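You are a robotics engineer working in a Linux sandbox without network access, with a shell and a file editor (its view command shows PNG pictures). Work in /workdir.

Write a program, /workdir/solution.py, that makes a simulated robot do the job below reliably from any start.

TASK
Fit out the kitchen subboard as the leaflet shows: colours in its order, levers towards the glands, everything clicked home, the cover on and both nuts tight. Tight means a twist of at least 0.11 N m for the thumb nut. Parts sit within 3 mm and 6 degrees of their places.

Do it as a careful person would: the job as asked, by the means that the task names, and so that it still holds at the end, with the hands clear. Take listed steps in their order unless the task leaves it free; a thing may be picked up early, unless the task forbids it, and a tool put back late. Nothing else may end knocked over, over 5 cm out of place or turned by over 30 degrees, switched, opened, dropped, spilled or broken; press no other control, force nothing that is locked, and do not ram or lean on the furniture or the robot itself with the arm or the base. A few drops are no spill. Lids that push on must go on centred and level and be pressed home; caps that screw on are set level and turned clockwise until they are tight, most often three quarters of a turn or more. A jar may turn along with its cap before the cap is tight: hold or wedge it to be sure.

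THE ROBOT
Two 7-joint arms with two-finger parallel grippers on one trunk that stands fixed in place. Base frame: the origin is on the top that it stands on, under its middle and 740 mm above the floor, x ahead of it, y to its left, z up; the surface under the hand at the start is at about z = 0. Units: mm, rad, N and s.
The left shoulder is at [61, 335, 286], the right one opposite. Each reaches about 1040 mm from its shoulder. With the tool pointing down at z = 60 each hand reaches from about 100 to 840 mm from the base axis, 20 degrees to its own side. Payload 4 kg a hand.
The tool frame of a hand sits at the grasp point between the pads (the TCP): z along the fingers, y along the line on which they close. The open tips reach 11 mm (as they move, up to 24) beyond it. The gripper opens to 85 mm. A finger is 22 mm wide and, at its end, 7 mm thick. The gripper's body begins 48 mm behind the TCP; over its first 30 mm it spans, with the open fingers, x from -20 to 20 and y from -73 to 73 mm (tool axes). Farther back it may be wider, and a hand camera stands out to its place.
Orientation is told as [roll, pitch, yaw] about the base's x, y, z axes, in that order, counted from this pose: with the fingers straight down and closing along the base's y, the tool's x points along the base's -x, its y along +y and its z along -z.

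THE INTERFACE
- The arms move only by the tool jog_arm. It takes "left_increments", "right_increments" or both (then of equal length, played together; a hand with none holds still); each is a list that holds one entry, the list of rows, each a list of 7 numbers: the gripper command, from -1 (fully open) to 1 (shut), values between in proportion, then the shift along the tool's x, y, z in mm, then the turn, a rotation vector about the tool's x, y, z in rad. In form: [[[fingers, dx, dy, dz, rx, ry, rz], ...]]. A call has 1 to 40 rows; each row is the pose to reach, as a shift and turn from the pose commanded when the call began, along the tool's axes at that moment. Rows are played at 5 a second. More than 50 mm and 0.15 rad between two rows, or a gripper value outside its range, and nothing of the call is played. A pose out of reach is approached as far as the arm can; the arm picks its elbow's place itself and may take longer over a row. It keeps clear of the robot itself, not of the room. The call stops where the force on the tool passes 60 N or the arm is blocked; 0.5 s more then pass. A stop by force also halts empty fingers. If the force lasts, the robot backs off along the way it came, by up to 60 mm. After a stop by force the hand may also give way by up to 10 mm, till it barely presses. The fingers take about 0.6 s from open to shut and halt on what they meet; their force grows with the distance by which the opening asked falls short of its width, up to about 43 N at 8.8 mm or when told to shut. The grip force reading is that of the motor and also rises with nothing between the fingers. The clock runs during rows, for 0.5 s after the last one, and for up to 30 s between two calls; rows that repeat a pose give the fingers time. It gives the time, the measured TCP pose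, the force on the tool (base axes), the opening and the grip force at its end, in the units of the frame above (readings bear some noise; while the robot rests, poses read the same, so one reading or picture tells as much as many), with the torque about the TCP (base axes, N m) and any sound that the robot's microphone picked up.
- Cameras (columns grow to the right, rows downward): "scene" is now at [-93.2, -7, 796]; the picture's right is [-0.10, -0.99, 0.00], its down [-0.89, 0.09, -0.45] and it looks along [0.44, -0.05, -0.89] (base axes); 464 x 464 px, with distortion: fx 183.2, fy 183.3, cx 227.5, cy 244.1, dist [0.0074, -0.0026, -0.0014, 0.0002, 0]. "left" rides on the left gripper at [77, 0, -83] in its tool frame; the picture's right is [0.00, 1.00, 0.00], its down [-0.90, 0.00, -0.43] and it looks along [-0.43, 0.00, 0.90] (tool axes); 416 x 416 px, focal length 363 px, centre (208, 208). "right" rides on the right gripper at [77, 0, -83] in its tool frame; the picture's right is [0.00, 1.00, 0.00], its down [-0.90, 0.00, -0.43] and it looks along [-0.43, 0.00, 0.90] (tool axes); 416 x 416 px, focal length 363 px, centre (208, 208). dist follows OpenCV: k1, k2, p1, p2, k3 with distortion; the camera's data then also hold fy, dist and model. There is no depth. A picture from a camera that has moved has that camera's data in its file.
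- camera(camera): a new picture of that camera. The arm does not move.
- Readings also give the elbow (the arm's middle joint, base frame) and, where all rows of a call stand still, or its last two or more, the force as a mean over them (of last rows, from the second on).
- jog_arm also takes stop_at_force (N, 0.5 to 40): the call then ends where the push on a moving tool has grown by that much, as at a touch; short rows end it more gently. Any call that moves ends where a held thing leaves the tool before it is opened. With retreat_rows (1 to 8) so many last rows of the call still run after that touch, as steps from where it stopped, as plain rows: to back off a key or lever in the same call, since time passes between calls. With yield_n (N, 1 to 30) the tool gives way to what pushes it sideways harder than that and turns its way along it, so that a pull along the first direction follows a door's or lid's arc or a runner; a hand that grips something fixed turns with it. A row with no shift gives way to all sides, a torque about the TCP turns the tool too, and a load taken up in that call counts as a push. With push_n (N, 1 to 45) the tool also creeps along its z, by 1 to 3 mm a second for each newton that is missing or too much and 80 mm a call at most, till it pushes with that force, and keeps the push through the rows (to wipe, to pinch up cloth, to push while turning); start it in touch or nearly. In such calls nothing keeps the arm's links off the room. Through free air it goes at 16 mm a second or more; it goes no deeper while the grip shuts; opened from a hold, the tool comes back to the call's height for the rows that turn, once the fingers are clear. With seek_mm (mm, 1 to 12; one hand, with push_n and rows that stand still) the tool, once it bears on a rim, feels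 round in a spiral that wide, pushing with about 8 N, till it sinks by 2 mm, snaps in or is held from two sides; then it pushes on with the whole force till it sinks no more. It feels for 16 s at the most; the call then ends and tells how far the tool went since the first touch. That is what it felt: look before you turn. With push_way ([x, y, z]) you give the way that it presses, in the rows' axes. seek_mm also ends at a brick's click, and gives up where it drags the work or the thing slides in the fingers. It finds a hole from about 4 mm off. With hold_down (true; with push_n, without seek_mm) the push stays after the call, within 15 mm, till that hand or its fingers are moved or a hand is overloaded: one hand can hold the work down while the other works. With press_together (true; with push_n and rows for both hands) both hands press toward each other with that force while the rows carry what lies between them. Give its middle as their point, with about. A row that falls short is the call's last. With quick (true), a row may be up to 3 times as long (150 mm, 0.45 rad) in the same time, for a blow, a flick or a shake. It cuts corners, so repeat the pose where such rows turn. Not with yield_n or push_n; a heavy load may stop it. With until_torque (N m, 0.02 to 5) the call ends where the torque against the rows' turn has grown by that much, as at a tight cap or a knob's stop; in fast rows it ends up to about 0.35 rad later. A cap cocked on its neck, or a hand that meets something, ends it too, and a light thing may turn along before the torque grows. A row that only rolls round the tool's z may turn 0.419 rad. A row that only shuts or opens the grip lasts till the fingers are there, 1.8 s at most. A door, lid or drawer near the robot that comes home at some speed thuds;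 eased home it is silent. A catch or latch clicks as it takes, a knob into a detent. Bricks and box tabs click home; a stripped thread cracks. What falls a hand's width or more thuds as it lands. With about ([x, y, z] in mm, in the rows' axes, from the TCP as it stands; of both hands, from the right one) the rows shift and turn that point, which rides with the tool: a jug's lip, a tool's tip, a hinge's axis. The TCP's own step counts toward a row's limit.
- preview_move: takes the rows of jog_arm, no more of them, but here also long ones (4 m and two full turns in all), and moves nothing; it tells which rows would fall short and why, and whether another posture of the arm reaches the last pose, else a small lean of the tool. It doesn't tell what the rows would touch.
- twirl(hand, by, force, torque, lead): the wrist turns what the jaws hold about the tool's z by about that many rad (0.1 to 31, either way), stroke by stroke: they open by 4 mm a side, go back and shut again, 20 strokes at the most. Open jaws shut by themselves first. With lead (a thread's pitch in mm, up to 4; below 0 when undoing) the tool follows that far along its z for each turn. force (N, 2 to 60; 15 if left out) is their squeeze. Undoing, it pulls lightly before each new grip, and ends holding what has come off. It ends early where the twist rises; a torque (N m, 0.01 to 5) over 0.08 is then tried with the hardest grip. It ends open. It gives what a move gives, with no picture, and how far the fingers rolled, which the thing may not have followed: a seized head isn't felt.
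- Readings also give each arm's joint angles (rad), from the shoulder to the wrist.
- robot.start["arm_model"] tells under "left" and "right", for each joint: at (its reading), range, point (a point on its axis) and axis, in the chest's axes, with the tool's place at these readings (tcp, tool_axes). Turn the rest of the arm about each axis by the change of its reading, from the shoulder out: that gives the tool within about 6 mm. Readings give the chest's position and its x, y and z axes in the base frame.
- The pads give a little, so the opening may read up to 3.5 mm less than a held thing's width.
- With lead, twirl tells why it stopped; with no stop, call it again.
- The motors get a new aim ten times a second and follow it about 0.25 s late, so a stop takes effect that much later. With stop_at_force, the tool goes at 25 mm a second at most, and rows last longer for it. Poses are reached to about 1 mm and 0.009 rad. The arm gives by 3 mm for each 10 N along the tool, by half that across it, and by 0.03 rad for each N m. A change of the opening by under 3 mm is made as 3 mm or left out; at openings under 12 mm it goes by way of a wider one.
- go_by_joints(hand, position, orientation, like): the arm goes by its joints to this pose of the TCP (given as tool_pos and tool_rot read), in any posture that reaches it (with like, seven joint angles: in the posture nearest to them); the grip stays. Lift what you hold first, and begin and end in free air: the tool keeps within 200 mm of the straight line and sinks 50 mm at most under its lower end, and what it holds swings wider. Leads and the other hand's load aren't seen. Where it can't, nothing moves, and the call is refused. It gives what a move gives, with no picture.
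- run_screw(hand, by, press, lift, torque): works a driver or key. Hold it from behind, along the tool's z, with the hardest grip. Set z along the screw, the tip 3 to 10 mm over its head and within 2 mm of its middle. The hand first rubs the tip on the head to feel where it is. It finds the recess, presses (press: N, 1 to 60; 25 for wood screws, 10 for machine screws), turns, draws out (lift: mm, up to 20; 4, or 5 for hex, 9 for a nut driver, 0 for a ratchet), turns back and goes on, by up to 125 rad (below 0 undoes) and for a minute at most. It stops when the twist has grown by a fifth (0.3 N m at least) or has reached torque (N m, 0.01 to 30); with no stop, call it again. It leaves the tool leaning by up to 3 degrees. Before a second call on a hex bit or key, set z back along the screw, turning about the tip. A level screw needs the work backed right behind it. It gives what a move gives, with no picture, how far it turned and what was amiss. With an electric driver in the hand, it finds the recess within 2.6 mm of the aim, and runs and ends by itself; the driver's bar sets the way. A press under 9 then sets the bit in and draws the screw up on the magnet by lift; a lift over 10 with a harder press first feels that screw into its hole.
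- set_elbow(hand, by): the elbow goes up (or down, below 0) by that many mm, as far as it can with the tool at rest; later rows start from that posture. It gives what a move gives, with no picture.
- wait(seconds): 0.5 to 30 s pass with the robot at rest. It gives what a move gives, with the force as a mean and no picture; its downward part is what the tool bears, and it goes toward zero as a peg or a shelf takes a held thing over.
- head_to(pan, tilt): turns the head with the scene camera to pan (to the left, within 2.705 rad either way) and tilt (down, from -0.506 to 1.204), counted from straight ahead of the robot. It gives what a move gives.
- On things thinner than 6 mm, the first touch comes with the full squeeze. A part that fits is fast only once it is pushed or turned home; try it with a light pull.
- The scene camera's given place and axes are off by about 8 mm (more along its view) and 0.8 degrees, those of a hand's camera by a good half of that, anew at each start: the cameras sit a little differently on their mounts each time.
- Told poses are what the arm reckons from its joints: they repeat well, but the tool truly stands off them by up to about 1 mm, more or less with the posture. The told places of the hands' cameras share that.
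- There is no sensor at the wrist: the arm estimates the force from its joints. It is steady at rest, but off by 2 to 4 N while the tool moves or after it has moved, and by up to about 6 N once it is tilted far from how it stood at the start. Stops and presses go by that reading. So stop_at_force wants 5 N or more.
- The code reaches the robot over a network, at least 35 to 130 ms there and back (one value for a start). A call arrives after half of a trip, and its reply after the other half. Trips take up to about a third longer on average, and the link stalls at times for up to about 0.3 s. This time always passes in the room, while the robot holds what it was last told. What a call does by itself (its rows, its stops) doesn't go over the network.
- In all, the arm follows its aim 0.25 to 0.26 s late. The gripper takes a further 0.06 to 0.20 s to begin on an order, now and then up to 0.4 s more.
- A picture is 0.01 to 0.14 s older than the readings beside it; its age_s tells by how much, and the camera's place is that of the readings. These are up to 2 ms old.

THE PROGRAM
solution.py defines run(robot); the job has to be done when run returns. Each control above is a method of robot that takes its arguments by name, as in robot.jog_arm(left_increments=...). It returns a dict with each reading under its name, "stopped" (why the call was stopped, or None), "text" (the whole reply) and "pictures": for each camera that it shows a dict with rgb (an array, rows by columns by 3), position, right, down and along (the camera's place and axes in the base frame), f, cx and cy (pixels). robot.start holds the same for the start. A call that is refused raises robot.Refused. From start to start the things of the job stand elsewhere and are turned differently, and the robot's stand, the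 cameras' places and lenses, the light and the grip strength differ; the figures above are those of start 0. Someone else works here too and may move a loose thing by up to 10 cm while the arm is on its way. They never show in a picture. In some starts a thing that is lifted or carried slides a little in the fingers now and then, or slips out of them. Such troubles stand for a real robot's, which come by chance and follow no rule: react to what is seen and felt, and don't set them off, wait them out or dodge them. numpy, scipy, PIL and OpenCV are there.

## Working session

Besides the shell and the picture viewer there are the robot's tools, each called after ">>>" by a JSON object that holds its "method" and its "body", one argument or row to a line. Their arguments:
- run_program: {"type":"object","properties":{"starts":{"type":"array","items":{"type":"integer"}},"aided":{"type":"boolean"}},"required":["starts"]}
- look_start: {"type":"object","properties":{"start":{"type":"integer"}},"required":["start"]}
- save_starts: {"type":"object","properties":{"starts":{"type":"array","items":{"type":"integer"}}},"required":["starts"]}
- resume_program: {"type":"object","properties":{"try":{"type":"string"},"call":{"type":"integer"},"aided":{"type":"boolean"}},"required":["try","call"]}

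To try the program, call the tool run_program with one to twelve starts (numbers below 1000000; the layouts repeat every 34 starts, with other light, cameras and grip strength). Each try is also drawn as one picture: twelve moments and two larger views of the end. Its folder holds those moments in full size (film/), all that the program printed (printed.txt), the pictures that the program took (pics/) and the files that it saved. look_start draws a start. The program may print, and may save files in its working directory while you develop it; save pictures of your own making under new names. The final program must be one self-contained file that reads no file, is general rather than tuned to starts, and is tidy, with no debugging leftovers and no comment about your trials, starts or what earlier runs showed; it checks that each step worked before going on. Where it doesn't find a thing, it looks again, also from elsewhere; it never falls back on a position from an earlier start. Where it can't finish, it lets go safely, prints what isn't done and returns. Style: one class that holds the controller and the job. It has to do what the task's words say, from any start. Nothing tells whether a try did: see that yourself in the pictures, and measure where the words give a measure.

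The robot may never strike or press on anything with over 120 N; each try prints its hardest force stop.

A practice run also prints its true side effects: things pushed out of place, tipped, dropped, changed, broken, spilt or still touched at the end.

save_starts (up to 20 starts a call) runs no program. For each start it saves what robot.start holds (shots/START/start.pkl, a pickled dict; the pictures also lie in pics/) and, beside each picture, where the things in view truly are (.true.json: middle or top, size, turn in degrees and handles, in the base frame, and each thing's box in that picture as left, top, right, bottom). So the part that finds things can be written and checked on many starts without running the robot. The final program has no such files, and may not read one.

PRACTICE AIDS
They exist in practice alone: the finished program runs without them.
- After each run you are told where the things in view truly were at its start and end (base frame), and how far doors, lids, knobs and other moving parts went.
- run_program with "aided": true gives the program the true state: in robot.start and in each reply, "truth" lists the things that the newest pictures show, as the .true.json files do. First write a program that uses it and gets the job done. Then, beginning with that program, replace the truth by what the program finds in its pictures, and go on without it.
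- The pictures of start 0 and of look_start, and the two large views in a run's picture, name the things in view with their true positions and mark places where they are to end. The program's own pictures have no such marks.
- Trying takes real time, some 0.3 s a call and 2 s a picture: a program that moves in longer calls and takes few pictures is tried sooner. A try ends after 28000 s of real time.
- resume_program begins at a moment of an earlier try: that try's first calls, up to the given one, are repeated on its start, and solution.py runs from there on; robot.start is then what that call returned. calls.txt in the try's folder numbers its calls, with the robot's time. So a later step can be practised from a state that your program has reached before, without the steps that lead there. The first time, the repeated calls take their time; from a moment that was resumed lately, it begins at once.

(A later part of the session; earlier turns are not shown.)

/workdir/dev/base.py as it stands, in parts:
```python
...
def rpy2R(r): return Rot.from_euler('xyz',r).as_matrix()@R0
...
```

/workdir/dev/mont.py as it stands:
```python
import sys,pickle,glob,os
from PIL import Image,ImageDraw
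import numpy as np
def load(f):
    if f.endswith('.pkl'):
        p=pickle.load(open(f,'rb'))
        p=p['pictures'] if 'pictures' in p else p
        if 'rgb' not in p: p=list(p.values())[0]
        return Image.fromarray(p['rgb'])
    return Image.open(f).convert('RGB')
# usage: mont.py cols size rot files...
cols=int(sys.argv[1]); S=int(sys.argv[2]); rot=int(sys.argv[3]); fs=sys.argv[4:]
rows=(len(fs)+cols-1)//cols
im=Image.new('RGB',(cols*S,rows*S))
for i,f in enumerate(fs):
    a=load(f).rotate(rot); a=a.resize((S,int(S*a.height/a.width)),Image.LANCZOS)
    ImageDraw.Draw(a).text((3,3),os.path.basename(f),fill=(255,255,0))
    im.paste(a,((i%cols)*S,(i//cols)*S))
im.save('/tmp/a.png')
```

View /tmp/b.png

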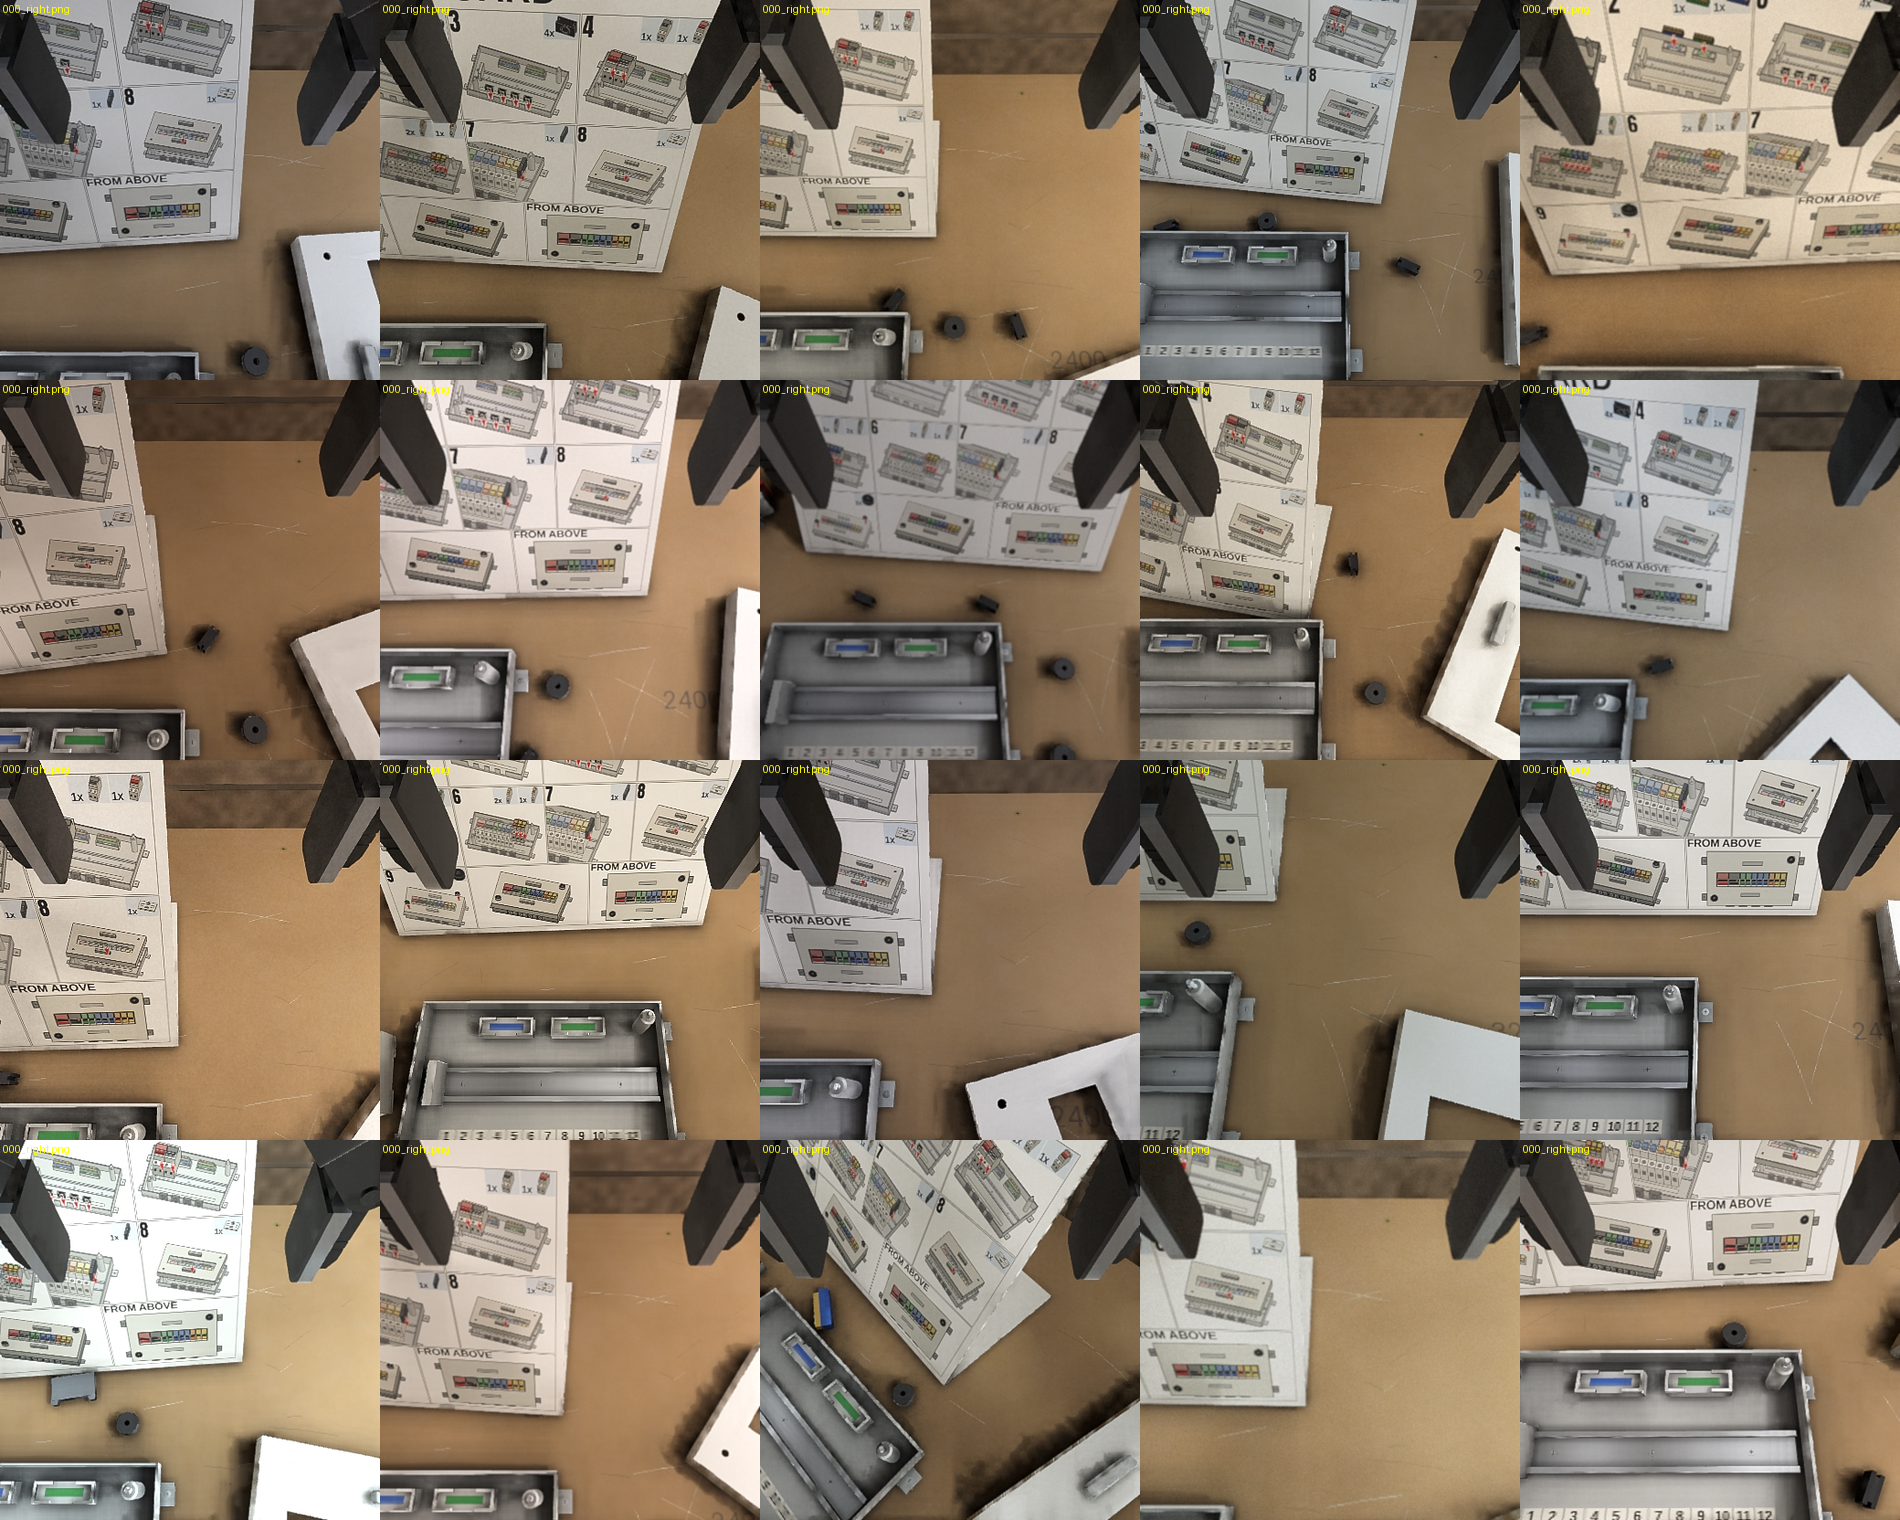

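View /tmp/a.png

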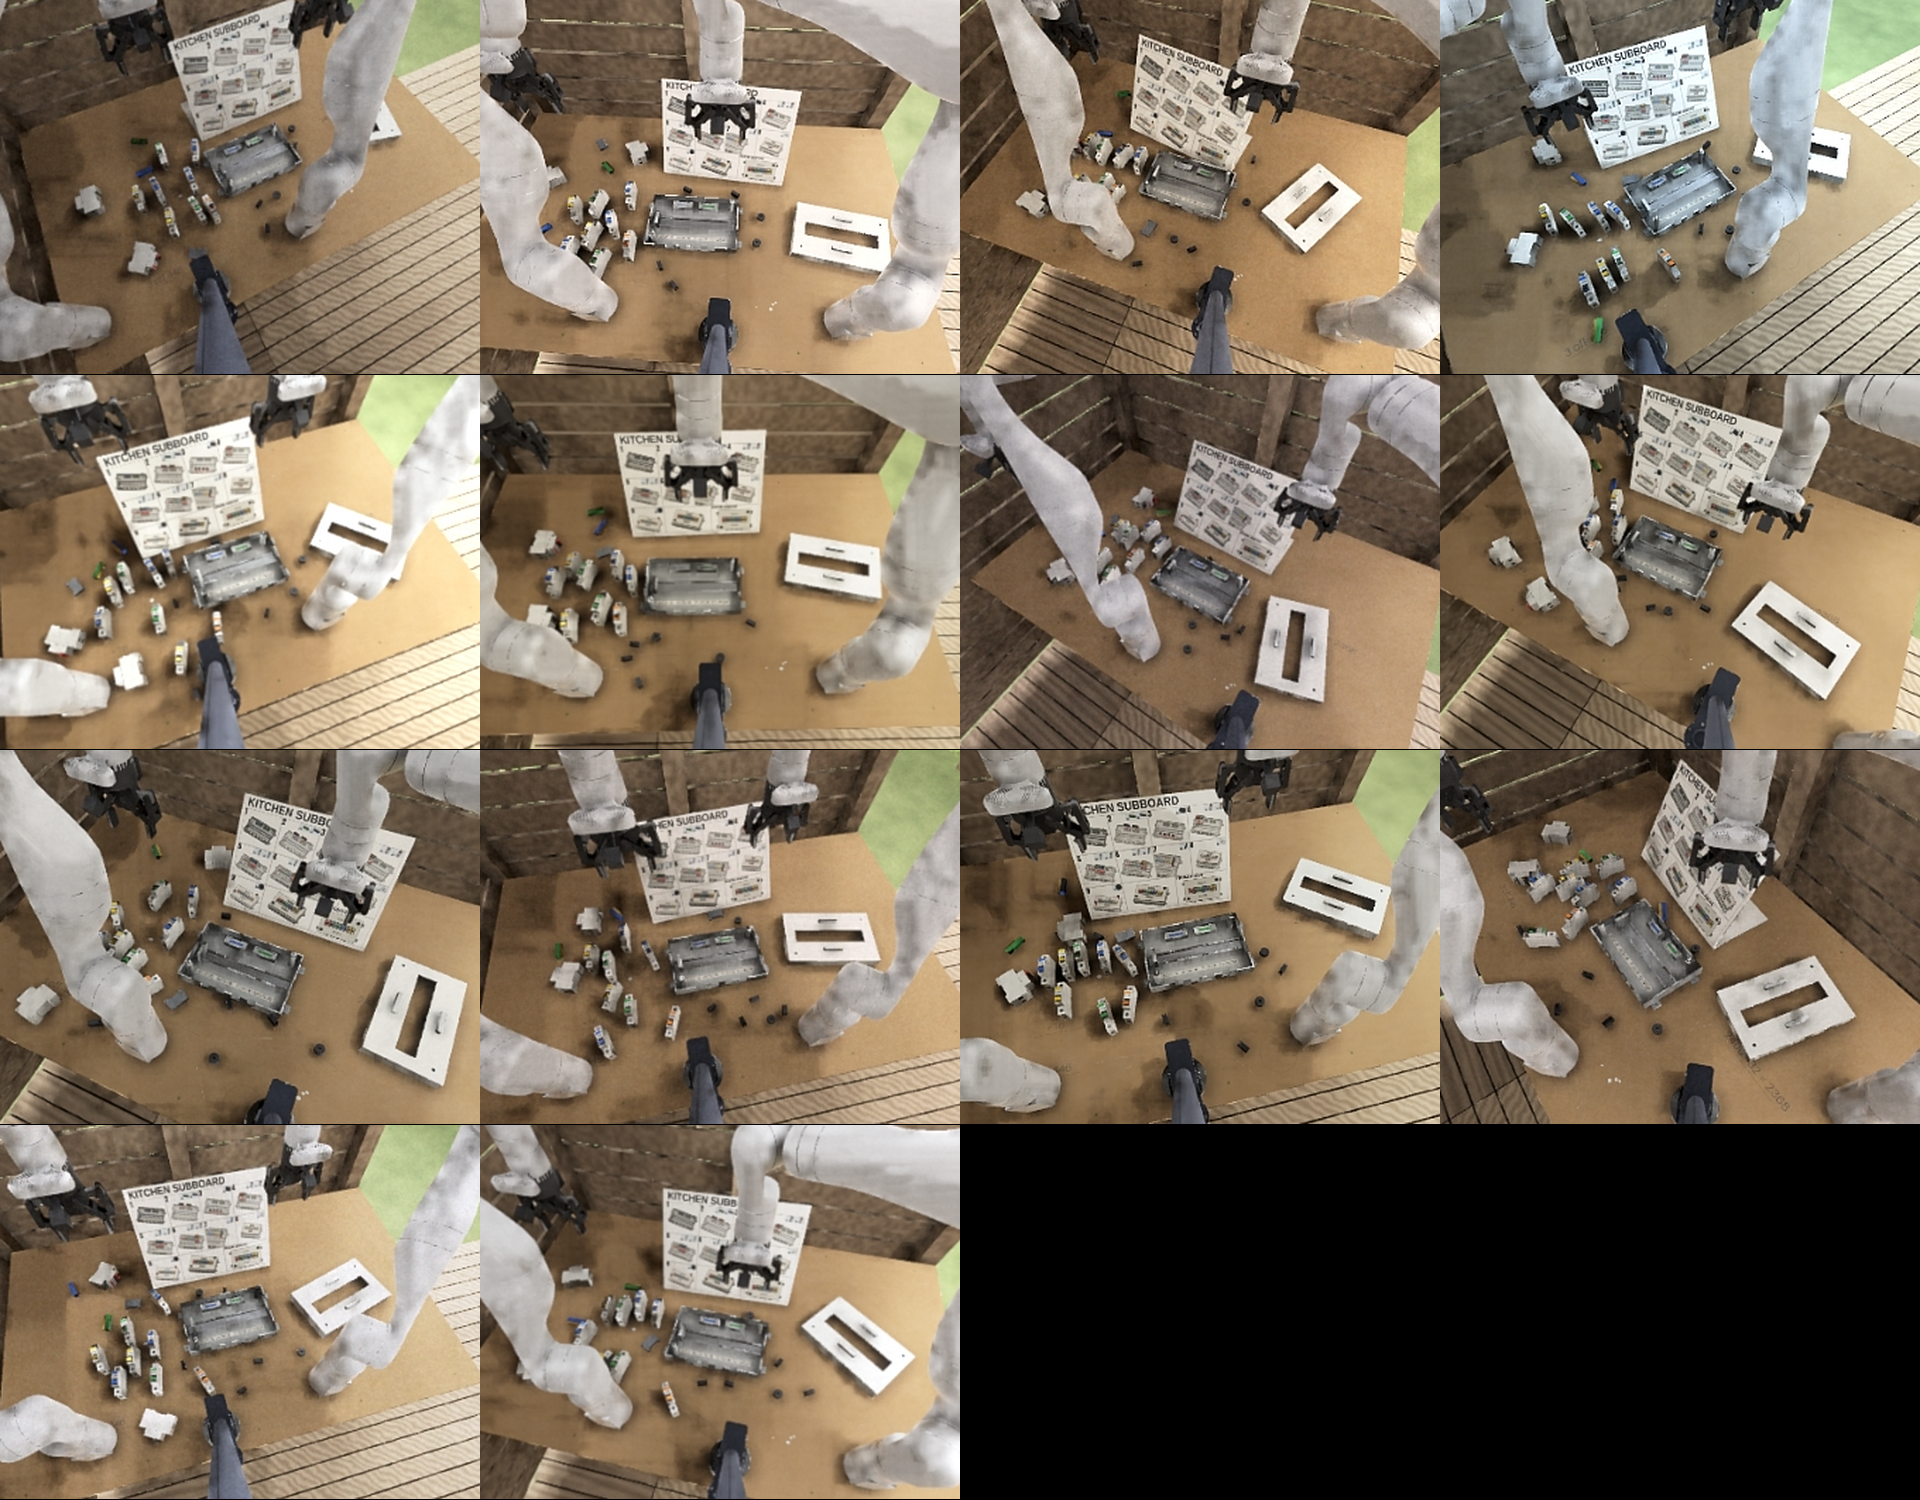

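```bash
cd /workdir; python3 -c "
import json,glob
ab={'black safety module':'SAF','red main switch':'MAIN','blue neutral bar':'Nbar','green earth bar':'Ebar','end bracket':'END','cable gland':'gl','thumb nut':'nut','board cover':'COV','leaflet':'LEAF'}
for s in range(20):
    seen={}
    for c in ['scene','left','right']:
        d=json.load(open(f'shots/{s}/pics/000_{c}.true.json'))
        for t in d['things']:
            seen[(t['name'],tuple(t.get('centre',[])))]=t
    o=[];b=[]
    for k,t in sorted(seen.items()):
        c=t['centre']
        if 'breaker' in k[0]: b.append('%s(%d,%d,%d%s)'%(k[0][0],c[0],c[1],t['yaw'],'' if t['tilt']==0 else ' T%d'%t['tilt']))
        else: o.append('%s(%d,%d,%d|%d,T%d)'%(ab[k[0]],*c,t['yaw'],t['tilt']))
    print(s,' '.join(o)); print('     ',' '.join(b))
"
```

```text
0 SAF(243,367,18|101,T90) Nbar(444,383,7|-169,T90) COV(398,-449,23|4,T0) gl(147,-184,10|-92,T0) END(629,242,5|102,T90) Ebar(523,241,7|37,T90) MAIN(375,322,38|-90,T0) nut(60,-101,8|38,T0)
      b(178,263,-108) b(396,87,-99) b(406,136,-80) g(163,143,-78) g(347,216,-102) o(139,-32,-89) y(156,84,-102) y(275,164,-93)
1 SAF(368,384,18|132,T90) COV(291,-455,23|-24,T0) gl(116,93,10|38,T0) gl(152,-188,10|50,T0) gl(183,2,10|79,T0) gl(210,104,10|125,T0) END(30,141,5|123,T90) MAIN(616,257,18|165,T90)
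      b(127,195,-89) b(424,121,-94) b(461,171,-82) g(230,162,-90) g(341,210,-90) o(299,113,-99) y(231,260,-106) y(239,201,-83)
2 SAF(82,131,18|52,T90) COV(238,-529,23|-162,T0) gl(181,-232,10|150,T0) gl(237,-320,10|-134,T0) gl(403,-368,10|18,T0) gl(432,-222,10|-38,T0) END(466,79,5|-168,T90) MAIN(187,353,18|-26,T90)
      b(192,251,-98) b(351,115,-90) b(367,171,-100) g(238,143,-79) g(348,219,-87) o(109,6,-68) y(222,200,-82) y(354,280,-92)
3 Nbar(572,397,7|-163,T90) COV(385,-439,23|169,T0) gl(193,-70,10|58,T0) gl(229,-244,10|-7,T0) gl(377,-218,10|64,T0) gl(428,108,10|-69,T0) END(559,293,5|78,T90) MAIN(420,493,18|-126,T90)
      b(198,382,-106) b(336,248,-98) b(347,202,-84) g(120,188,-55) g(344,310,-91) o(146,93,-99) y(168,284,-77) y(370,361,-115)
4 SAF(483,436,18|-146,T90) Nbar(235,412,7|-20,T90) COV(284,-513,23|-66,T0) gl(-21,230,10|132,T0) gl(182,-262,10|111,T0) gl(393,115,10|107,T0) END(96,18,5|159,T90) MAIN(481,301,18|166,T90)
      b(197,332,-99) b(273,208,-88) b(317,155,-80) g(144,204,-104) g(364,256,-76) o(100,135,-99) y(201,253,-98) y(312,305,-84)
5 SAF(81,219,18|169,T90) COV(449,-522,23|109,T0) gl(106,-62,10|-93,T0) gl(161,-44,10|-76,T0) gl(228,-384,10|-131,T0) gl(491,-266,10|143,T0) END(570,272,5|-156,T90) MAIN(542,407,18|-112,T90)
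      b(252,279,-126) b(322,149,-71) b(359,93,-94) g(130,126,-90) g(360,210,-85) o(255,82,-94) y(194,180,-78) y(356,295,-74)
6 SAF(415,240,18|87,T90) Nbar(452,45,7|95,T90) COV(331,-752,23|165,T0) gl(89,-227,10|-24,T0) gl(308,-459,10|138,T0) END(114,-3,5|150,T90) Ebar(578,19,7|62,T90) MAIN(161,138,18|-126,T90)
      b(333,-81,-93) b(348,27,-88) b(425,-136,-111) g(230,-57,-85) g(465,-32,-97) o(216,-97,-88) y(229,29,-100) y(345,89,-95)
7 SAF(469,619,18|42,T90) COV(306,-355,23|81,T0) gl(123,134,10|45,T0) gl(178,183,10|-153,T0) gl(448,-28,10|-119,T0) gl(455,136,10|-113,T0) END(647,488,5|127,T90) MAIN(607,330,18|-60,T90)
      b(197,451,-87) b(297,349,-69) b(407,315,-83) g(169,353,-100) g(367,414,-99) o(227,279,-85) y(254,403,-100) y(341,479,-72)
8 SAF(94,641,18|-10,T90) Nbar(430,570,7|105,T90) COV(385,-204,23|150,T0) gl(22,248,10|-61,T0) gl(118,110,10|135,T0) gl(504,18,10|-177,T0) END(139,265,5|-101,T90) Ebar(638,595,7|116,T90) MAIN(329,647,18|-65,T90)
      b(348,447,-103) b(355,385,-84) g(218,449,-85) g(343,520,-85) o(197,404,-97) y(190,535,-103) y(351,569,-92)
9 SAF(678,-11,18|87,T90) Nbar(533,-58,7|-162,T90) COV(259,-718,23|-140,T0) gl(191,-285,10|-41,T0) gl(435,-472,10|-74,T0) END(447,-196,5|-18,T90) Ebar(99,78,7|149,T90) MAIN(391,161,18|53,T90)
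      b(194,52,-96) b(345,-102,-78) b(368,-57,-86) g(212,-45,-97) g(391,14,-78) o(142,-150,-88) y(202,-3,-92) y(432,65,-97)
10 SAF(75,224,18|91,T90) COV(232,-560,23|-136,T0) gl(-34,69,10|4,T0) gl(110,-188,10|-32,T0) gl(229,56,10|1,T0) gl(391,-120,10|88,T0) END(385,331,5|-64,T90) MAIN(217,374,18|152,T90)
      b(230,257,-96) b(339,89,-77) b(354,37,-90) g(189,110,-95) g(351,172,-88) o(108,-39,-101) y(65,78,-109) y(316,215,-84)
11 SAF(214,470,18|-94,T90) COV(389,-382,23|77,T0) gl(46,185,10|-157,T0) gl(109,223,10|-80,T0) gl(148,206,10|-95,T0) gl(207,-116,10|-121,T0) END(453,335,5|19,T90) MAIN(475,515,18|-93,T90)
      b(335,452,-92) b(338,229,-80) b(390,279,-88) g(249,306,-100) g(355,365,-102) o(216,249,-82) y(198,383,-81) y(384,408,-92)
12 SAF(104,732,18|157,T90) Nbar(328,751,7|-112,T90) COV(283,-49,23|15,T0) gl(204,134,10|118,T0) END(406,743,5|-54,T90) Ebar(535,596,7|-57,T90) MAIN(555,696,18|-85,T90) nut(186,240,8|39,T0)
      b(216,692,-90) b(377,489,-91) b(416,568,-98) g(178,559,-80) g(354,616,-85) o(280,536,-87) y(221,636,-85) y(360,663,-88)
13 SAF(101,746,18|152,T90) Nbar(495,609,7|-155,T90) COV(259,-116,23|-104,T0) gl(158,262,10|-51,T0) gl(200,384,10|123,T0) gl(226,126,10|87,T0) Ebar(553,713,7|58,T90) LEAF(613,342,133|-90,T0) MAIN(37,556,18|156,T90) nut(172,214,8|-94,T0) nut(470,213,8|1,T0)
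      b(296,552,-79) b(337,477,-77) g(361,611,-92) o(217,493,-83) y(420,538,-69)
14 SAF(32,628,18|80,T90) COV(367,-239,23|175,T0) gl(44,466,10|-58,T0) gl(221,190,10|37,T0) gl(223,73,10|-123,T0) gl(467,308,10|101,T0) END(179,316,5|-117,T90) MAIN(671,425,18|24,T90)
      b(226,571,-93) b(343,412,-94) b(468,412,-69) g(214,457,-97) g(449,511,-96) o(165,391,-117) y(248,518,-92) y(330,578,-55)
15 SAF(350,356,18|74,T90) COV(329,-470,23|79,T0) gl(116,-134,10|-167,T0) gl(125,-260,10|-13,T0) gl(173,-56,10|120,T0) gl(175,-184,10|98,T0) END(502,-131,5|7,T90) MAIN(544,288,18|84,T90)
      b(129,240,-72) b(372,100,-72) b(448,170,-90) g(201,167,-91) g(355,221,-87) o(144,58,-111) y(254,217,-112) y(394,272,-94)
16 SAF(470,234,18|90,T90) COV(413,-551,23|52,T0) gl(44,-155,10|-144,T0) gl(153,17,10|11,T0) gl(221,-318,10|-48,T0) gl(437,159,10|-129,T0) END(427,85,5|-170,T90) MAIN(329,373,18|-63,T90)
      b(334,93,-64) b(343,295,-92) b(355,145,-90) g(188,155,-80) g(366,204,-87) o(207,96,-105) y(254,257,-91) y(359,243,-89)
17 SAF(580,622,18|-162,T90) COV(270,-181,23|121,T0) gl(158,236,10|-38,T0) gl(168,369,10|11,T0) gl(273,323,10|-101,T0) gl(378,554,10|41,T0) END(590,335,5|-127,T90) MAIN(778,580,18|3,T90)
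      b(512,399,-122) b(525,541,-121) b(553,295,-122) g(351,474,-168) g(642,361,-138) o(418,400,-109) y(539,454,-138) y(602,462,-138)
18 SAF(51,169,18|151,T90) Nbar(579,377,7|16,T90) COV(314,-486,23|-73,T0) gl(89,-82,10|-74,T0) gl(164,-154,10|79,T0) END(469,192,5|-9,T90) Ebar(420,280,7|170,T90) MAIN(592,262,18|-125,T90)
      b(199,251,-94) b(291,139,-93) b(442,103,-62) g(180,147,-98) g(357,210,-89) o(141,16,-69) y(254,204,-95) y(286,300,-80)
19 SAF(120,602,18|112,T90) COV(409,-305,23|52,T0) gl(184,115,10|109,T0) gl(199,41,10|-94,T0) gl(224,-183,10|-60,T0) gl(296,-89,10|-30,T0) END(278,303,5|64,T90) MAIN(465,624,18|23,T90)
      b(249,492,-94) b(373,306,-85) b(391,367,-79) g(175,354,-96) g(361,412,-86) o(115,187,-54) y(165,402,-107) y(352,459,-83)
```

View /workdir/runs/003_start0/film.png

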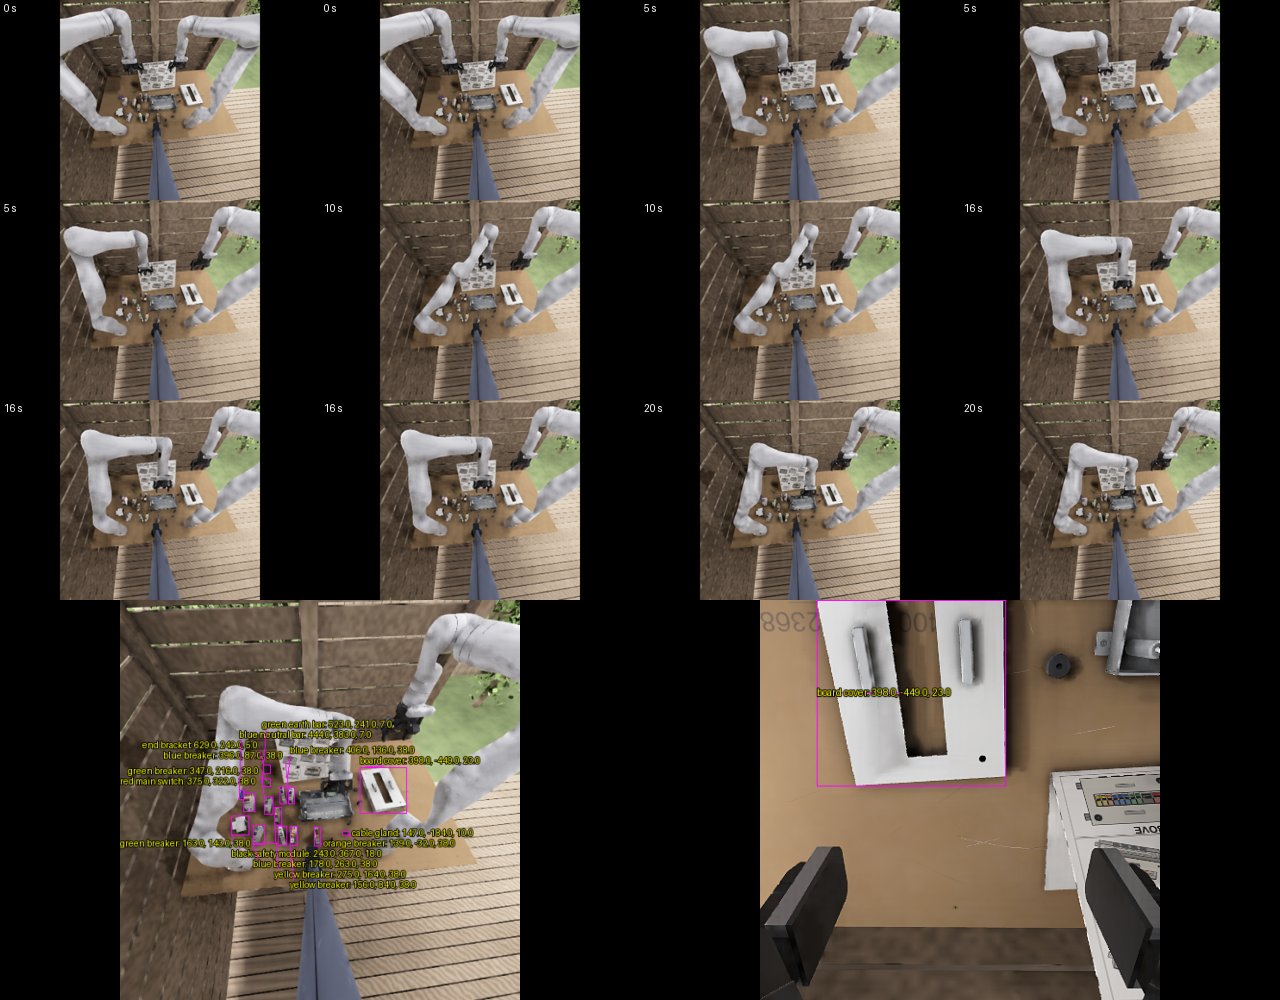

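```bash
cd /workdir; cat > /tmp/t.py <<'E'
import pickle,sys,numpy as np
sys.path.insert(0,'dev')
from base import *
np.set_printoptions(precision=4,suppress=True,linewidth=200)
for s in range(20):
    d=pickle.load(open(f'shots/{s}/start.pkl','rb'))
    o=[]
    for h in ['left','right']:
        p=d['pictures'][h]; R=rpy2R(d[h+'_tool_rot']); t=np.array(d[h+'_tool_pos'])
        o.append((np.round(R.T@(p['position']-t),1),np.round(R.T@p['along'],3),p['f'],p['cx'],p['cy']))
    print(s,*o[0],'|',*o[1][:3],d['left_tool_pos'],d['right_tool_pos'],d['head pan, tilt'],d['pictures']['scene']['f'])
E
python3 /tmp/t.py
```

```text
0 [ 75.5   0.  -82.8] [-0.429 -0.001  0.903] 363.0 208.0 208.0 | [ 77.7   0.3 -82.7] [-0.429 -0.001  0.903] 363.0 [441.7, 127.8, 335.6] [492.9, -228.3, 289.6] [-0.105, 1.108] 183.2
1 [ 76.4   0.7 -82.9] [-0.431  0.001  0.903] 363.0 208.0 208.0 | [ 77.1   0.  -82.8] [-0.43   0.     0.903] 363.0 [416.1, 195.6, 299.5] [474.8, -264.7, 316.1] [-0.222, 1.147] 230.7
2 [ 76.8  -1.2 -82.9] [-0.432 -0.001  0.902] 363.0 208.0 208.0 | [ 76.3   0.8 -82.6] [-0.431 -0.     0.902] 363.0 [440.9, 130.4, 287.2] [457.6, -293.1, 351.5] [-0.295, 1.18] 213.5
3 [ 76.6  -1.  -83.2] [-0.429 -0.001  0.903] 363.0 208.0 208.0 | [ 76.8   0.5 -82.5] [-0.429 -0.     0.903] 363.0 [383.0, 254.8, 326.8] [357.7, -117.4, 363.0] [0.024, 1.087] 191.2
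4 [ 76.7   0.8 -83. ] [-0.431  0.     0.902] 363.0 208.0 208.0 | [ 77.8  -0.3 -82.2] [-0.43   0.001  0.903] 363.0 [440.2, 318.7, 339.0] [454.9, -69.5, 290.1] [-0.202, 1.107] 194.1
5 [ 78.2   0.  -82.8] [-0.432 -0.001  0.902] 363.0 208.0 208.0 | [ 76.1  -0.3 -82.7] [-0.431 -0.     0.902] 363.0 [443.5, 121.4, 272.4] [481.6, -251.4, 303.5] [-0.187, 1.201] 200.9
6 [ 76.3   0.4 -82.9] [-0.431  0.001  0.902] 363.0 208.0 208.0 | [ 77.2  -0.1 -82.9] [-0.43   0.001  0.903] 363.0 [453.0, -78.6, 362.6] [413.7, -501.6, 313.1] [-0.478, 1.201] 187.2
7 [ 76.5   0.9 -83. ] [-0.43   0.001  0.903] 363.0 208.0 208.0 | [ 77.1  -0.7 -82.7] [-0.43  -0.     0.903] 363.0 [466.9, 481.8, 315.7] [375.6, 22.3, 343.9] [0.079, 1.052] 196.7
8 [ 77.1  -1.  -83. ] [-0.43   0.001  0.903] 363.0 208.0 208.0 | [ 76.6   0.6 -82.5] [-0.431 -0.     0.902] 363.0 [476.8, 581.9, 276.2] [372.8, 49.9, 342.4] [0.353, 1.162] 188.2
9 [ 77.9   0.1 -83. ] [-0.429  0.002  0.903] 363.0 208.0 208.0 | [ 76.5  -0.7 -82.2] [-0.43   0.001  0.903] 363.0 [452.2, -84.3, 268.4] [441.7, -531.8, 359.7] [-0.534, 1.086] 217.7
10 [ 76.7  -1.1 -82.8] [-0.431 -0.     0.902] 363.0 208.0 208.0 | [ 76.8   0.8 -82.6] [-0.43  -0.001  0.903] 363.0 [453.0, 81.0, 360.8] [440.3, -319.0, 299.3] [-0.344, 1.197] 197.3
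11 [ 76.9  -1.1 -82.9] [-0.43   0.     0.903] 363.0 208.0 208.0 | [ 76.5   0.2 -82.6] [-0.43   0.001  0.903] 363.0 [463.3, 408.3, 339.3] [376.4, 13.6, 330.2] [0.0, 1.11] 210.3
12 [ 76.9   0.7 -83.1] [-0.431 -0.001  0.902] 363.0 208.0 208.0 | [ 77.4  -0.5 -82.8] [-0.432 -0.     0.902] 363.0 [210.3, 781.9, 281.9] [451.6, 84.5, 276.7] [0.557, 1.049] 193.9
13 [ 76.4  -1.  -83.2] [-0.429 -0.     0.903] 363.0 208.0 208.0 | [ 77.3   0.7 -82.5] [-0.429 -0.001  0.903] 363.0 [401.3, 481.8, 284.0] [371.4, 63.9, 245.8] [0.489, 1.112] 215.9
14 [ 77.4   0.8 -82.7] [-0.43  -0.     0.903] 363.0 208.0 208.0 | [ 76.8  -0.6 -82.7] [-0.429  0.001  0.903] 363.0 [395.5, 487.1, 309.5] [373.1, 48.0, 269.2] [0.41, 1.047] 242.8
15 [ 79.4   0.8 -82.2] [-0.429 -0.     0.904] 363.0 208.0 208.0 | [ 74.7  -0.6 -79. ] [-0.429  0.     0.903] 363.0 [368.5, 74.7, 372.2] [472.7, -268.2, 306.6] [-0.208, 1.094] 201.0
16 [ 76.1   0.9 -82.8] [-0.43  -0.     0.903] 363.0 208.0 208.0 | [ 77.4  -0.2 -82.5] [-0.429  0.     0.903] 363.0 [435.2, 149.7, 330.9] [480.8, -253.0, 326.2] [-0.23, 1.114] 226.8
17 [ 76.1   0.9 -83.1] [-0.431  0.     0.902] 363.0 208.0 208.0 | [ 77.8  -0.1 -82.4] [-0.433 -0.     0.902] 363.0 [468.8, 596.2, 286.9] [376.3, 3.6, 310.6] [0.182, 1.075] 238.4
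18 [ 76.3   1.  -82.8] [-0.431 -0.     0.903] 363.0 208.0 208.0 | [ 77.2  -0.6 -82.7] [-0.429  0.     0.903] 363.0 [424.6, 175.4, 357.0] [510.1, -326.2, 272.0] [-0.241, 1.15] 195.5
19 [ 76.5  -0.9 -82.8] [-0.432 -0.     0.902] 363.0 208.0 208.0 | [ 77.1   0.7 -82.6] [-0.433  0.     0.902] 363.0 [412.2, 519.3, 282.3] [373.3, 44.5, 245.4] [0.22, 1.082] 207.5
```

```bash
cd /workdir; cat > dev/base.py <<'E'
import numpy as np, cv2, json, pickle
from scipy.spatial.transform import Rotation as Rot
np.set_printoptions(precision=3,suppress=True,linewidth=200)
R0=np.diag([-1.,1.,-1.])
def rpy2R(r): return Rot.from_euler('xyz',r).as_matrix()@R0
def R2rpy(R): return Rot.from_matrix(R@R0).as_euler('xyz')
def Rz(a): return Rot.from_euler('z',a).as_matrix()
def Ry(a): return Rot.from_euler('y',a).as_matrix()
def Rx(a): return Rot.from_euler('x',a).as_matrix()
def rv(w): return cv2.Rodrigues(np.asarray(w,float))[0]
def lg(R): return Rot.from_matrix(R).as_rotvec()
CAMP=np.array([77.,0,-83]); CAMR=np.array([[0,1,0],[-.9028,0,-.43],[-.43,0,.9028]]).T
def lookat(target,dist,az,off):
    """tool pose so that the camera looks at target; az: heading of view, off: angle from vertical"""
    R=Rz(az)@Ry(0.4445-off)@R0
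    al=R@CAMR[:,2]
    return np.array(target,float)-dist*al-R@CAMP,R
class Kin:
    def __init__(s,start,h):
        m=start['arm_model'][h]; C=np.array(start['chest axes']).T; c=np.array(start['chest position'])
        s.q0=np.array(m['at']); s.lim=np.array(m['range']); s.P=np.array(m['point'])@C.T+c; s.A=np.array(m['axis'])@C.T
        s.A/=np.linalg.norm(s.A,axis=1)[:,None]
        s.t=C@np.array(m['tcp'])+c; s.R=Rot.from_matrix(C@np.array(m['tool_axes']).T).as_matrix()
    def fk(s,q):
        R=np.eye(3);t=np.zeros(3);P=[];A=[]
        for i in range(7):
            P.append(R@s.P[i]+t);A.append(R@s.A[i])
            Ri=rv(s.A[i]*(q[i]-s.q0[i])); t=t+R@(s.P[i]-Ri@s.P[i]); R=R@Ri
        return R@s.t+t,R@s.R,np.array(P),np.array(A)
    def ik(s,p,R,q,n=80):
        q=np.array(q,float); lo,hi=s.lim[:,0]+.15,s.lim[:,1]-.15
        for _ in range(n):
            t,Rt,P,A=s.fk(q)
            e=np.r_[(p-t)/300,cv2.Rodrigues(R@Rt.T)[0].ravel()]
            if np.abs(e).max()<1e-3: return q
            J=np.vstack([np.cross(A,t-P).T/300,A.T])
            d=J.T@np.linalg.solve(J@J.T+1e-3*np.eye(6),e)
            d*=min(1,.4/np.abs(d).max()); q=np.clip(q+d,lo,hi)
        return None
    def posture(s,p,R):
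        best=None
        b=s.P[0]; az=np.arctan2(p[1]-b[1],p[0]-b[0]); sg=s.A[0][2]
        for q7 in (-2,0,2):
          for q3 in (0,-.6,.6):
            q=s.ik(p,R,[np.clip(sg*az,-2.8,2.8),.4,q3,1.6,0,1.1,q7])
            if q is None: continue
            m=np.minimum(q-s.lim[:,0],s.lim[:,1]-q)
            c=np.sum(np.maximum(0,.6-m)**2)*5-s.fk(q)[2][3][2]/300
            if best is None or c<best[0]: best=(c,q)
        return None if best is None else best[1]
class Ex:
    def __init__(s,robot):
        s.r=robot; s.last=robot.start; s.n=0
        s.g={h:(-1 if robot.start[h+'_gripper_width']>80 else 1) for h in('left','right')}
        st=robot.start
        if 'arm_model' not in st: st=pickle.load(open('/workdir/shots/0/start.pkl','rb'))
        s.k={h:Kin(st,h) for h in s.g}
    def pose(s,h): return np.array(s.last[h+'_tool_pos'],float), rpy2R(s.last[h+'_tool_rot'])
    def rep(s,w,h,p,R):
        p1,R1=s.pose(h)
        print(w,h,np.round(p,1),'err',np.round(p1-p,1),round(float(np.linalg.norm(lg(R1.T@R))),3),s.last['stopped'],'t',s.last['clock'],'F',s.last[h+'_wrist_force'],'w',s.last[h+'_gripper_width'],s.last[h+'_grip_force'],{k:v for k,v in s.last.items() if 'sound' in k or 'hear' in k})
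    def go(s,h,p,R,g=None,step=45,rstep=.14,hold=1,**kw):
        if g is not None: s.g[h]=g
        p0,Ra=s.pose(h); p=np.array(p,float)
        d=Ra.T@(p-p0); w=lg(Ra.T@R)
        n=max(1,int(np.ceil(max(np.linalg.norm(d)/step,np.linalg.norm(w)/rstep))))
        rows=[[s.g[h],*(d*k/n),*(w*k/n)] for k in range(1,n+1)]
        rows=[[float(x) for x in r] for r in rows+rows[-1:]*hold]
        s.last=s.r.jog_arm(**{h+'_increments':[rows]},**kw)
        s.rep('go',h,p,R)
        return s.last
    def jgo(s,h,p,R):
        p=np.array(p,float); q=s.k[h].posture(p,R)
        if q is None: print('no ik',p); return None
        try: s.last=s.r.go_by_joints(hand=h,position=[float(x) for x in p],orientation=[float(x) for x in R2rpy(R)],like=[float(x) for x in q])
        except s.r.Refused as e: print('refused',p,e); return None
        s.rep('jgo',h,p,R); print('    q',q,np.array(s.last[h+'_joint angles']))
        return s.last
    def pic(s,c,name):
        r=s.r.camera(camera=c)
        pickle.dump(dict(r,last={k:v for k,v in s.last.items() if k not in('pictures',)}),open(f'{name}.pkl','wb'))
        return r
    def view(s,h,name,target,dist,az,off,safe=230):
        p,R=lookat(target,dist,np.radians(az),np.radians(off))
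        p0,Ra=s.pose(h)
        if p0[2]<safe-5: s.go(h,[p0[0],p0[1],safe],Ra)
        if s.jgo(h,[p[0],p[1],max(p[2],safe)],R) is None: return
        s.go(h,p,R,hold=2)
        s.pic(h,name)
E
cat > dev/e1.py <<'E'
def run(robot):
    e=Ex(robot)
    e.go('right',[400,-450,330],rpy2R([0,0,0]))
    E=(345,-85,10)
    for i,(d,az,off) in enumerate([(400,0,5),(400,-90,10),(380,90,10),(400,180,5),(330,0,35),(330,-90,35),(330,90,35),(330,-45,35),(330,45,30)]):
        e.view('left',f'enc{i}',E,d,az,off)
    for i,(t,d,az,off) in enumerate([((265,-85,15),200,0,35),((265,-45,15),200,0,5),((265,-125,15),200,0,5),((265,-85,15),220,180,25),((405,-85,15),200,0,5),((405,-85,15),200,0,35),((405,-85,15),200,-90,30),((345,30,20),220,90,35),((345,-190,20),220,-90,35)]):
        e.view('left',f'det{i}',t,d,az,off)
    for nm,t,d,azs in [('main',(375,322,50),230,(0,-90,180,90)),('saf',(243,367,25),230,(0,-90,180,90)),('ebar',(523,241,8),170,(0,-60,60,120)),('end',(629,242,5),170,(0,-45,45))]:
        for i,az in enumerate(azs):
            e.view('left',f'{nm}{i}',t,d,az,30 if i else 5)
E
cat dev/base.py dev/e1.py > solution.py
```

```text
(no output)
```

>>> {"method": "run_program", "body": {
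  "starts": [0],
  "aided": true
}}

```text
start 0: the program ran to its end; ended at 329 s after 124 calls; force stops 0; side effects: none; picture: runs/004_start0/film.png
truly, at the start (base frame, mm): cable gland middle [147.0, -184.0, 10.0], turned -92.0 degrees; board cover middle [398.0, -449.0, 23.0], turned 4.0 degrees; red main switch middle [375.0, 322.0, 38.0], turned -90.0 degrees; black safety module middle [243.0, 367.0, 18.0], turned 101.0 degrees; green breaker middle [347.0, 216.0, 38.0], turned -102.0 degrees; green breaker middle [163.0, 143.0, 38.0], turned -78.0 degrees; blue breaker middle [396.0, 87.0, 38.0], turned -99.0 degrees; blue breaker middle [178.0, 263.0, 38.0], turned -108.0 degrees; blue breaker middle [406.0, 136.0, 38.0], turned -80.0 degrees; orange breaker middle [139.0, -32.0, 38.0], turned -89.0 degrees; yellow breaker middle [275.0, 164.0, 38.0], turned -93.0 degrees; yellow breaker middle [156.0, 84.0, 38.0], turned -102.0 degrees; end bracket middle [629.0, 242.0, 5.0], turned 102.0 degrees; blue neutral bar middle [444.0, 383.0, 7.0], turned -169.0 degrees; green earth bar middle [523.0, 241.0, 7.0], turned 37.0 degrees; thumb nut middle [60.0, -101.0, 8.0], turned 38.0 degrees
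truly, at the end (base frame, mm): cable gland middle [320.0, -297.0, 10.0], turned 125.0 degrees; cable gland middle [147.0, -184.0, 10.0], turned -92.0 degrees; board cover middle [398.0, -449.0, 23.0], turned 4.0 degrees; red main switch middle [375.0, 322.0, 38.0], turned -90.0 degrees; black safety module middle [243.0, 367.0, 18.0], turned 101.0 degrees; green breaker middle [347.0, 216.0, 38.0], turned -102.0 degrees; green breaker middle [163.0, 143.0, 38.0], turned -78.0 degrees; blue breaker middle [396.0, 87.0, 38.0], turned -99.0 degrees; blue breaker middle [178.0, 263.0, 38.0], turned -108.0 degrees; blue breaker middle [406.0, 136.0, 38.0], turned -80.0 degrees; orange breaker middle [139.0, -32.0, 38.0], turned -89.0 degrees; yellow breaker middle [275.0, 164.0, 38.0], turned -93.0 degrees; yellow breaker middle [156.0, 84.0, 38.0], turned -102.0 degrees; end bracket middle [629.0, 242.0, 5.0], turned 102.0 degrees; blue neutral bar middle [444.0, 383.0, 7.0], turned -169.0 degrees; green earth bar middle [523.0, 241.0, 7.0], turned 37.0 degrees
w 85.1 0.1 {}
go left [243.6 335.2 230. ] err [-0.7  0.2  0.3] 0.0 None t 250.1 F [0.7, -0.3, -0.6] w 85.1 0.0 {}
jgo left [551.3 241.  230. ] err [-0.2 -0.7  0.1] 0.004 None t 254.3 F [0.6, 0.3, -0.7] w 85.1 0.0 {}
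    q [-0.118  0.875 -0.668  0.968  0.354  1.764  2.714] [-0.113  0.873 -0.66   0.967  0.349  1.765  2.714]
go left [551.3 241.   72.7] err [ 0.5  0.4 -0.3] 0.007 None t 256.1 F [1.6, 0.6, 0.7] w 85.1 0.1 {}
go left [551.8 241.4 230. ] err [-0.5 -0.9  0.6] 0.003 None t 257.8 F [1.3, 0.3, -0.4] w 85.1 0.1 {}
jgo left [522.2 242.5 230. ] err [ 0.1 -0.1  0.5] 0.005 None t 272.7 F [0.5, -1.1, -1.2] w 85.1 0.0 {}
    q [ 0.175  0.414  0.045  1.592 -0.091  1.089 -2.187] [ 0.209  0.415  0.093  1.588 -0.11   1.098 -2.171]
go left [522.2 242.5  78.6] err [-0.4 -0.2 -0.8] 0.003 None t 274.5 F [0.5, -0.5, -0.6] w 85.1 0.1 {}
go left [521.8 242.3 230. ] err [0.5 0.7 0.7] 0.001 None t 276.2 F [1.7, 0.0, -1.1] w 85.1 0.0 {}
jgo left [522.2 239.5 230. ] err [0.4 0.6 0. ] 0.005 None t 288.6 F [1.1, -0.1, -0.1] w 85.1 0.1 {}
    q [0.27  0.433 0.044 1.561 0.064 1.125 1.837] [0.25  0.431 0.017 1.564 0.075 1.122 1.833]
go left [522.2 239.5  78.6] err [-1.5 -0.   0.1] 0.002 None t 290.4 F [1.9, -1.1, 0.0] w 85.1 0.1 {}
go left [520.7 239.5 230. ] err [ 0.5 -0.8  0.3] 0.002 None t 292.1 F [1.1, 0.0, -0.1] w 85.1 0.1 {}
jgo left [523.8 239.5 230. ] err [-0.3 -0.2 -0.1] 0.003 None t 296.0 F [1.1, -0.4, 0.5] w 85.1 0.1 {}
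    q [ 0.19   0.492 -0.059  1.467  0.09   1.24   0.773] [ 0.183  0.492 -0.066  1.468  0.089  1.239  0.771]
go left [523.8 239.5  78.6] err [ 0.7  0.6 -0.2] 0.006 None t 297.8 F [0.7, -0.4, 0.5] w 85.1 0.1 {}
go left [524.5 240.1 230. ] err [-0.6  0.4  0.4] 0.003 None t 299.5 F [0.7, -1.0, -1.3] w 85.1 0.1 {}
no ik [657.298 242.    230.   ]
jgo left [627.8 243.2 230. ] err [-0.4 -0.5  0.1] 0.002 None t 309.6 F [1.0, -1.0, -0.8] w 85.1 0.1 {}
    q [ 0.18   0.641  0.109  1.204 -0.122  1.241 -2.415] [ 0.202  0.642  0.15   1.204 -0.148  1.246 -2.396]
go left [627.8 243.2  75.6] err [0.3 0.2 0.2] 0.003 None t 311.4 F [2.0, 0.1, -0.7] w 85.1 0.0 {}
go left [628.1 243.4 230. ] err [-0.2  0.2  0.3] 0.002 None t 313.1 F [0.7, -0.8, -0.4] w 85.1 0.1 {}
jgo left [627.8 240.8 230. ] err [ 0.2 -0.2  0.2] 0.005 None t 327.0 F [0.3, -0.1, -0.5] w 85.1 0.1 {}
    q [ 0.179  0.657 -0.019  1.174  0.081  1.267  2.14 ] [ 0.161  0.658 -0.054  1.173  0.101  1.267  2.122]
go left [627.8 240.8  75.6] err [-0.9  0.8 -1. ] 0.006 None t 328.8 F [1.6, -0.4, 0.2] w 85.1 0.1 {}
```

```bash
cd /workdir/runs/004_start0; grep -E "no ik|refused" printed.txt; ls *.pkl | tr '\n' ' '; python3 ../../dev/mont.py 3 624 180 det*.pkl
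```

```text
no ik [657.298 242.    230.   ]
det0.pkl det1.pkl det2.pkl det3.pkl det4.pkl det5.pkl det6.pkl det7.pkl det8.pkl ebar0.pkl ebar1.pkl ebar2.pkl ebar3.pkl enc0.pkl enc1.pkl enc2.pkl enc3.pkl enc4.pkl enc5.pkl enc6.pkl enc7.pkl enc8.pkl end1.pkl end2.pkl main0.pkl main1.pkl main2.pkl main3.pkl saf0.pkl saf1.pkl saf2.pkl saf3.pkl 
```

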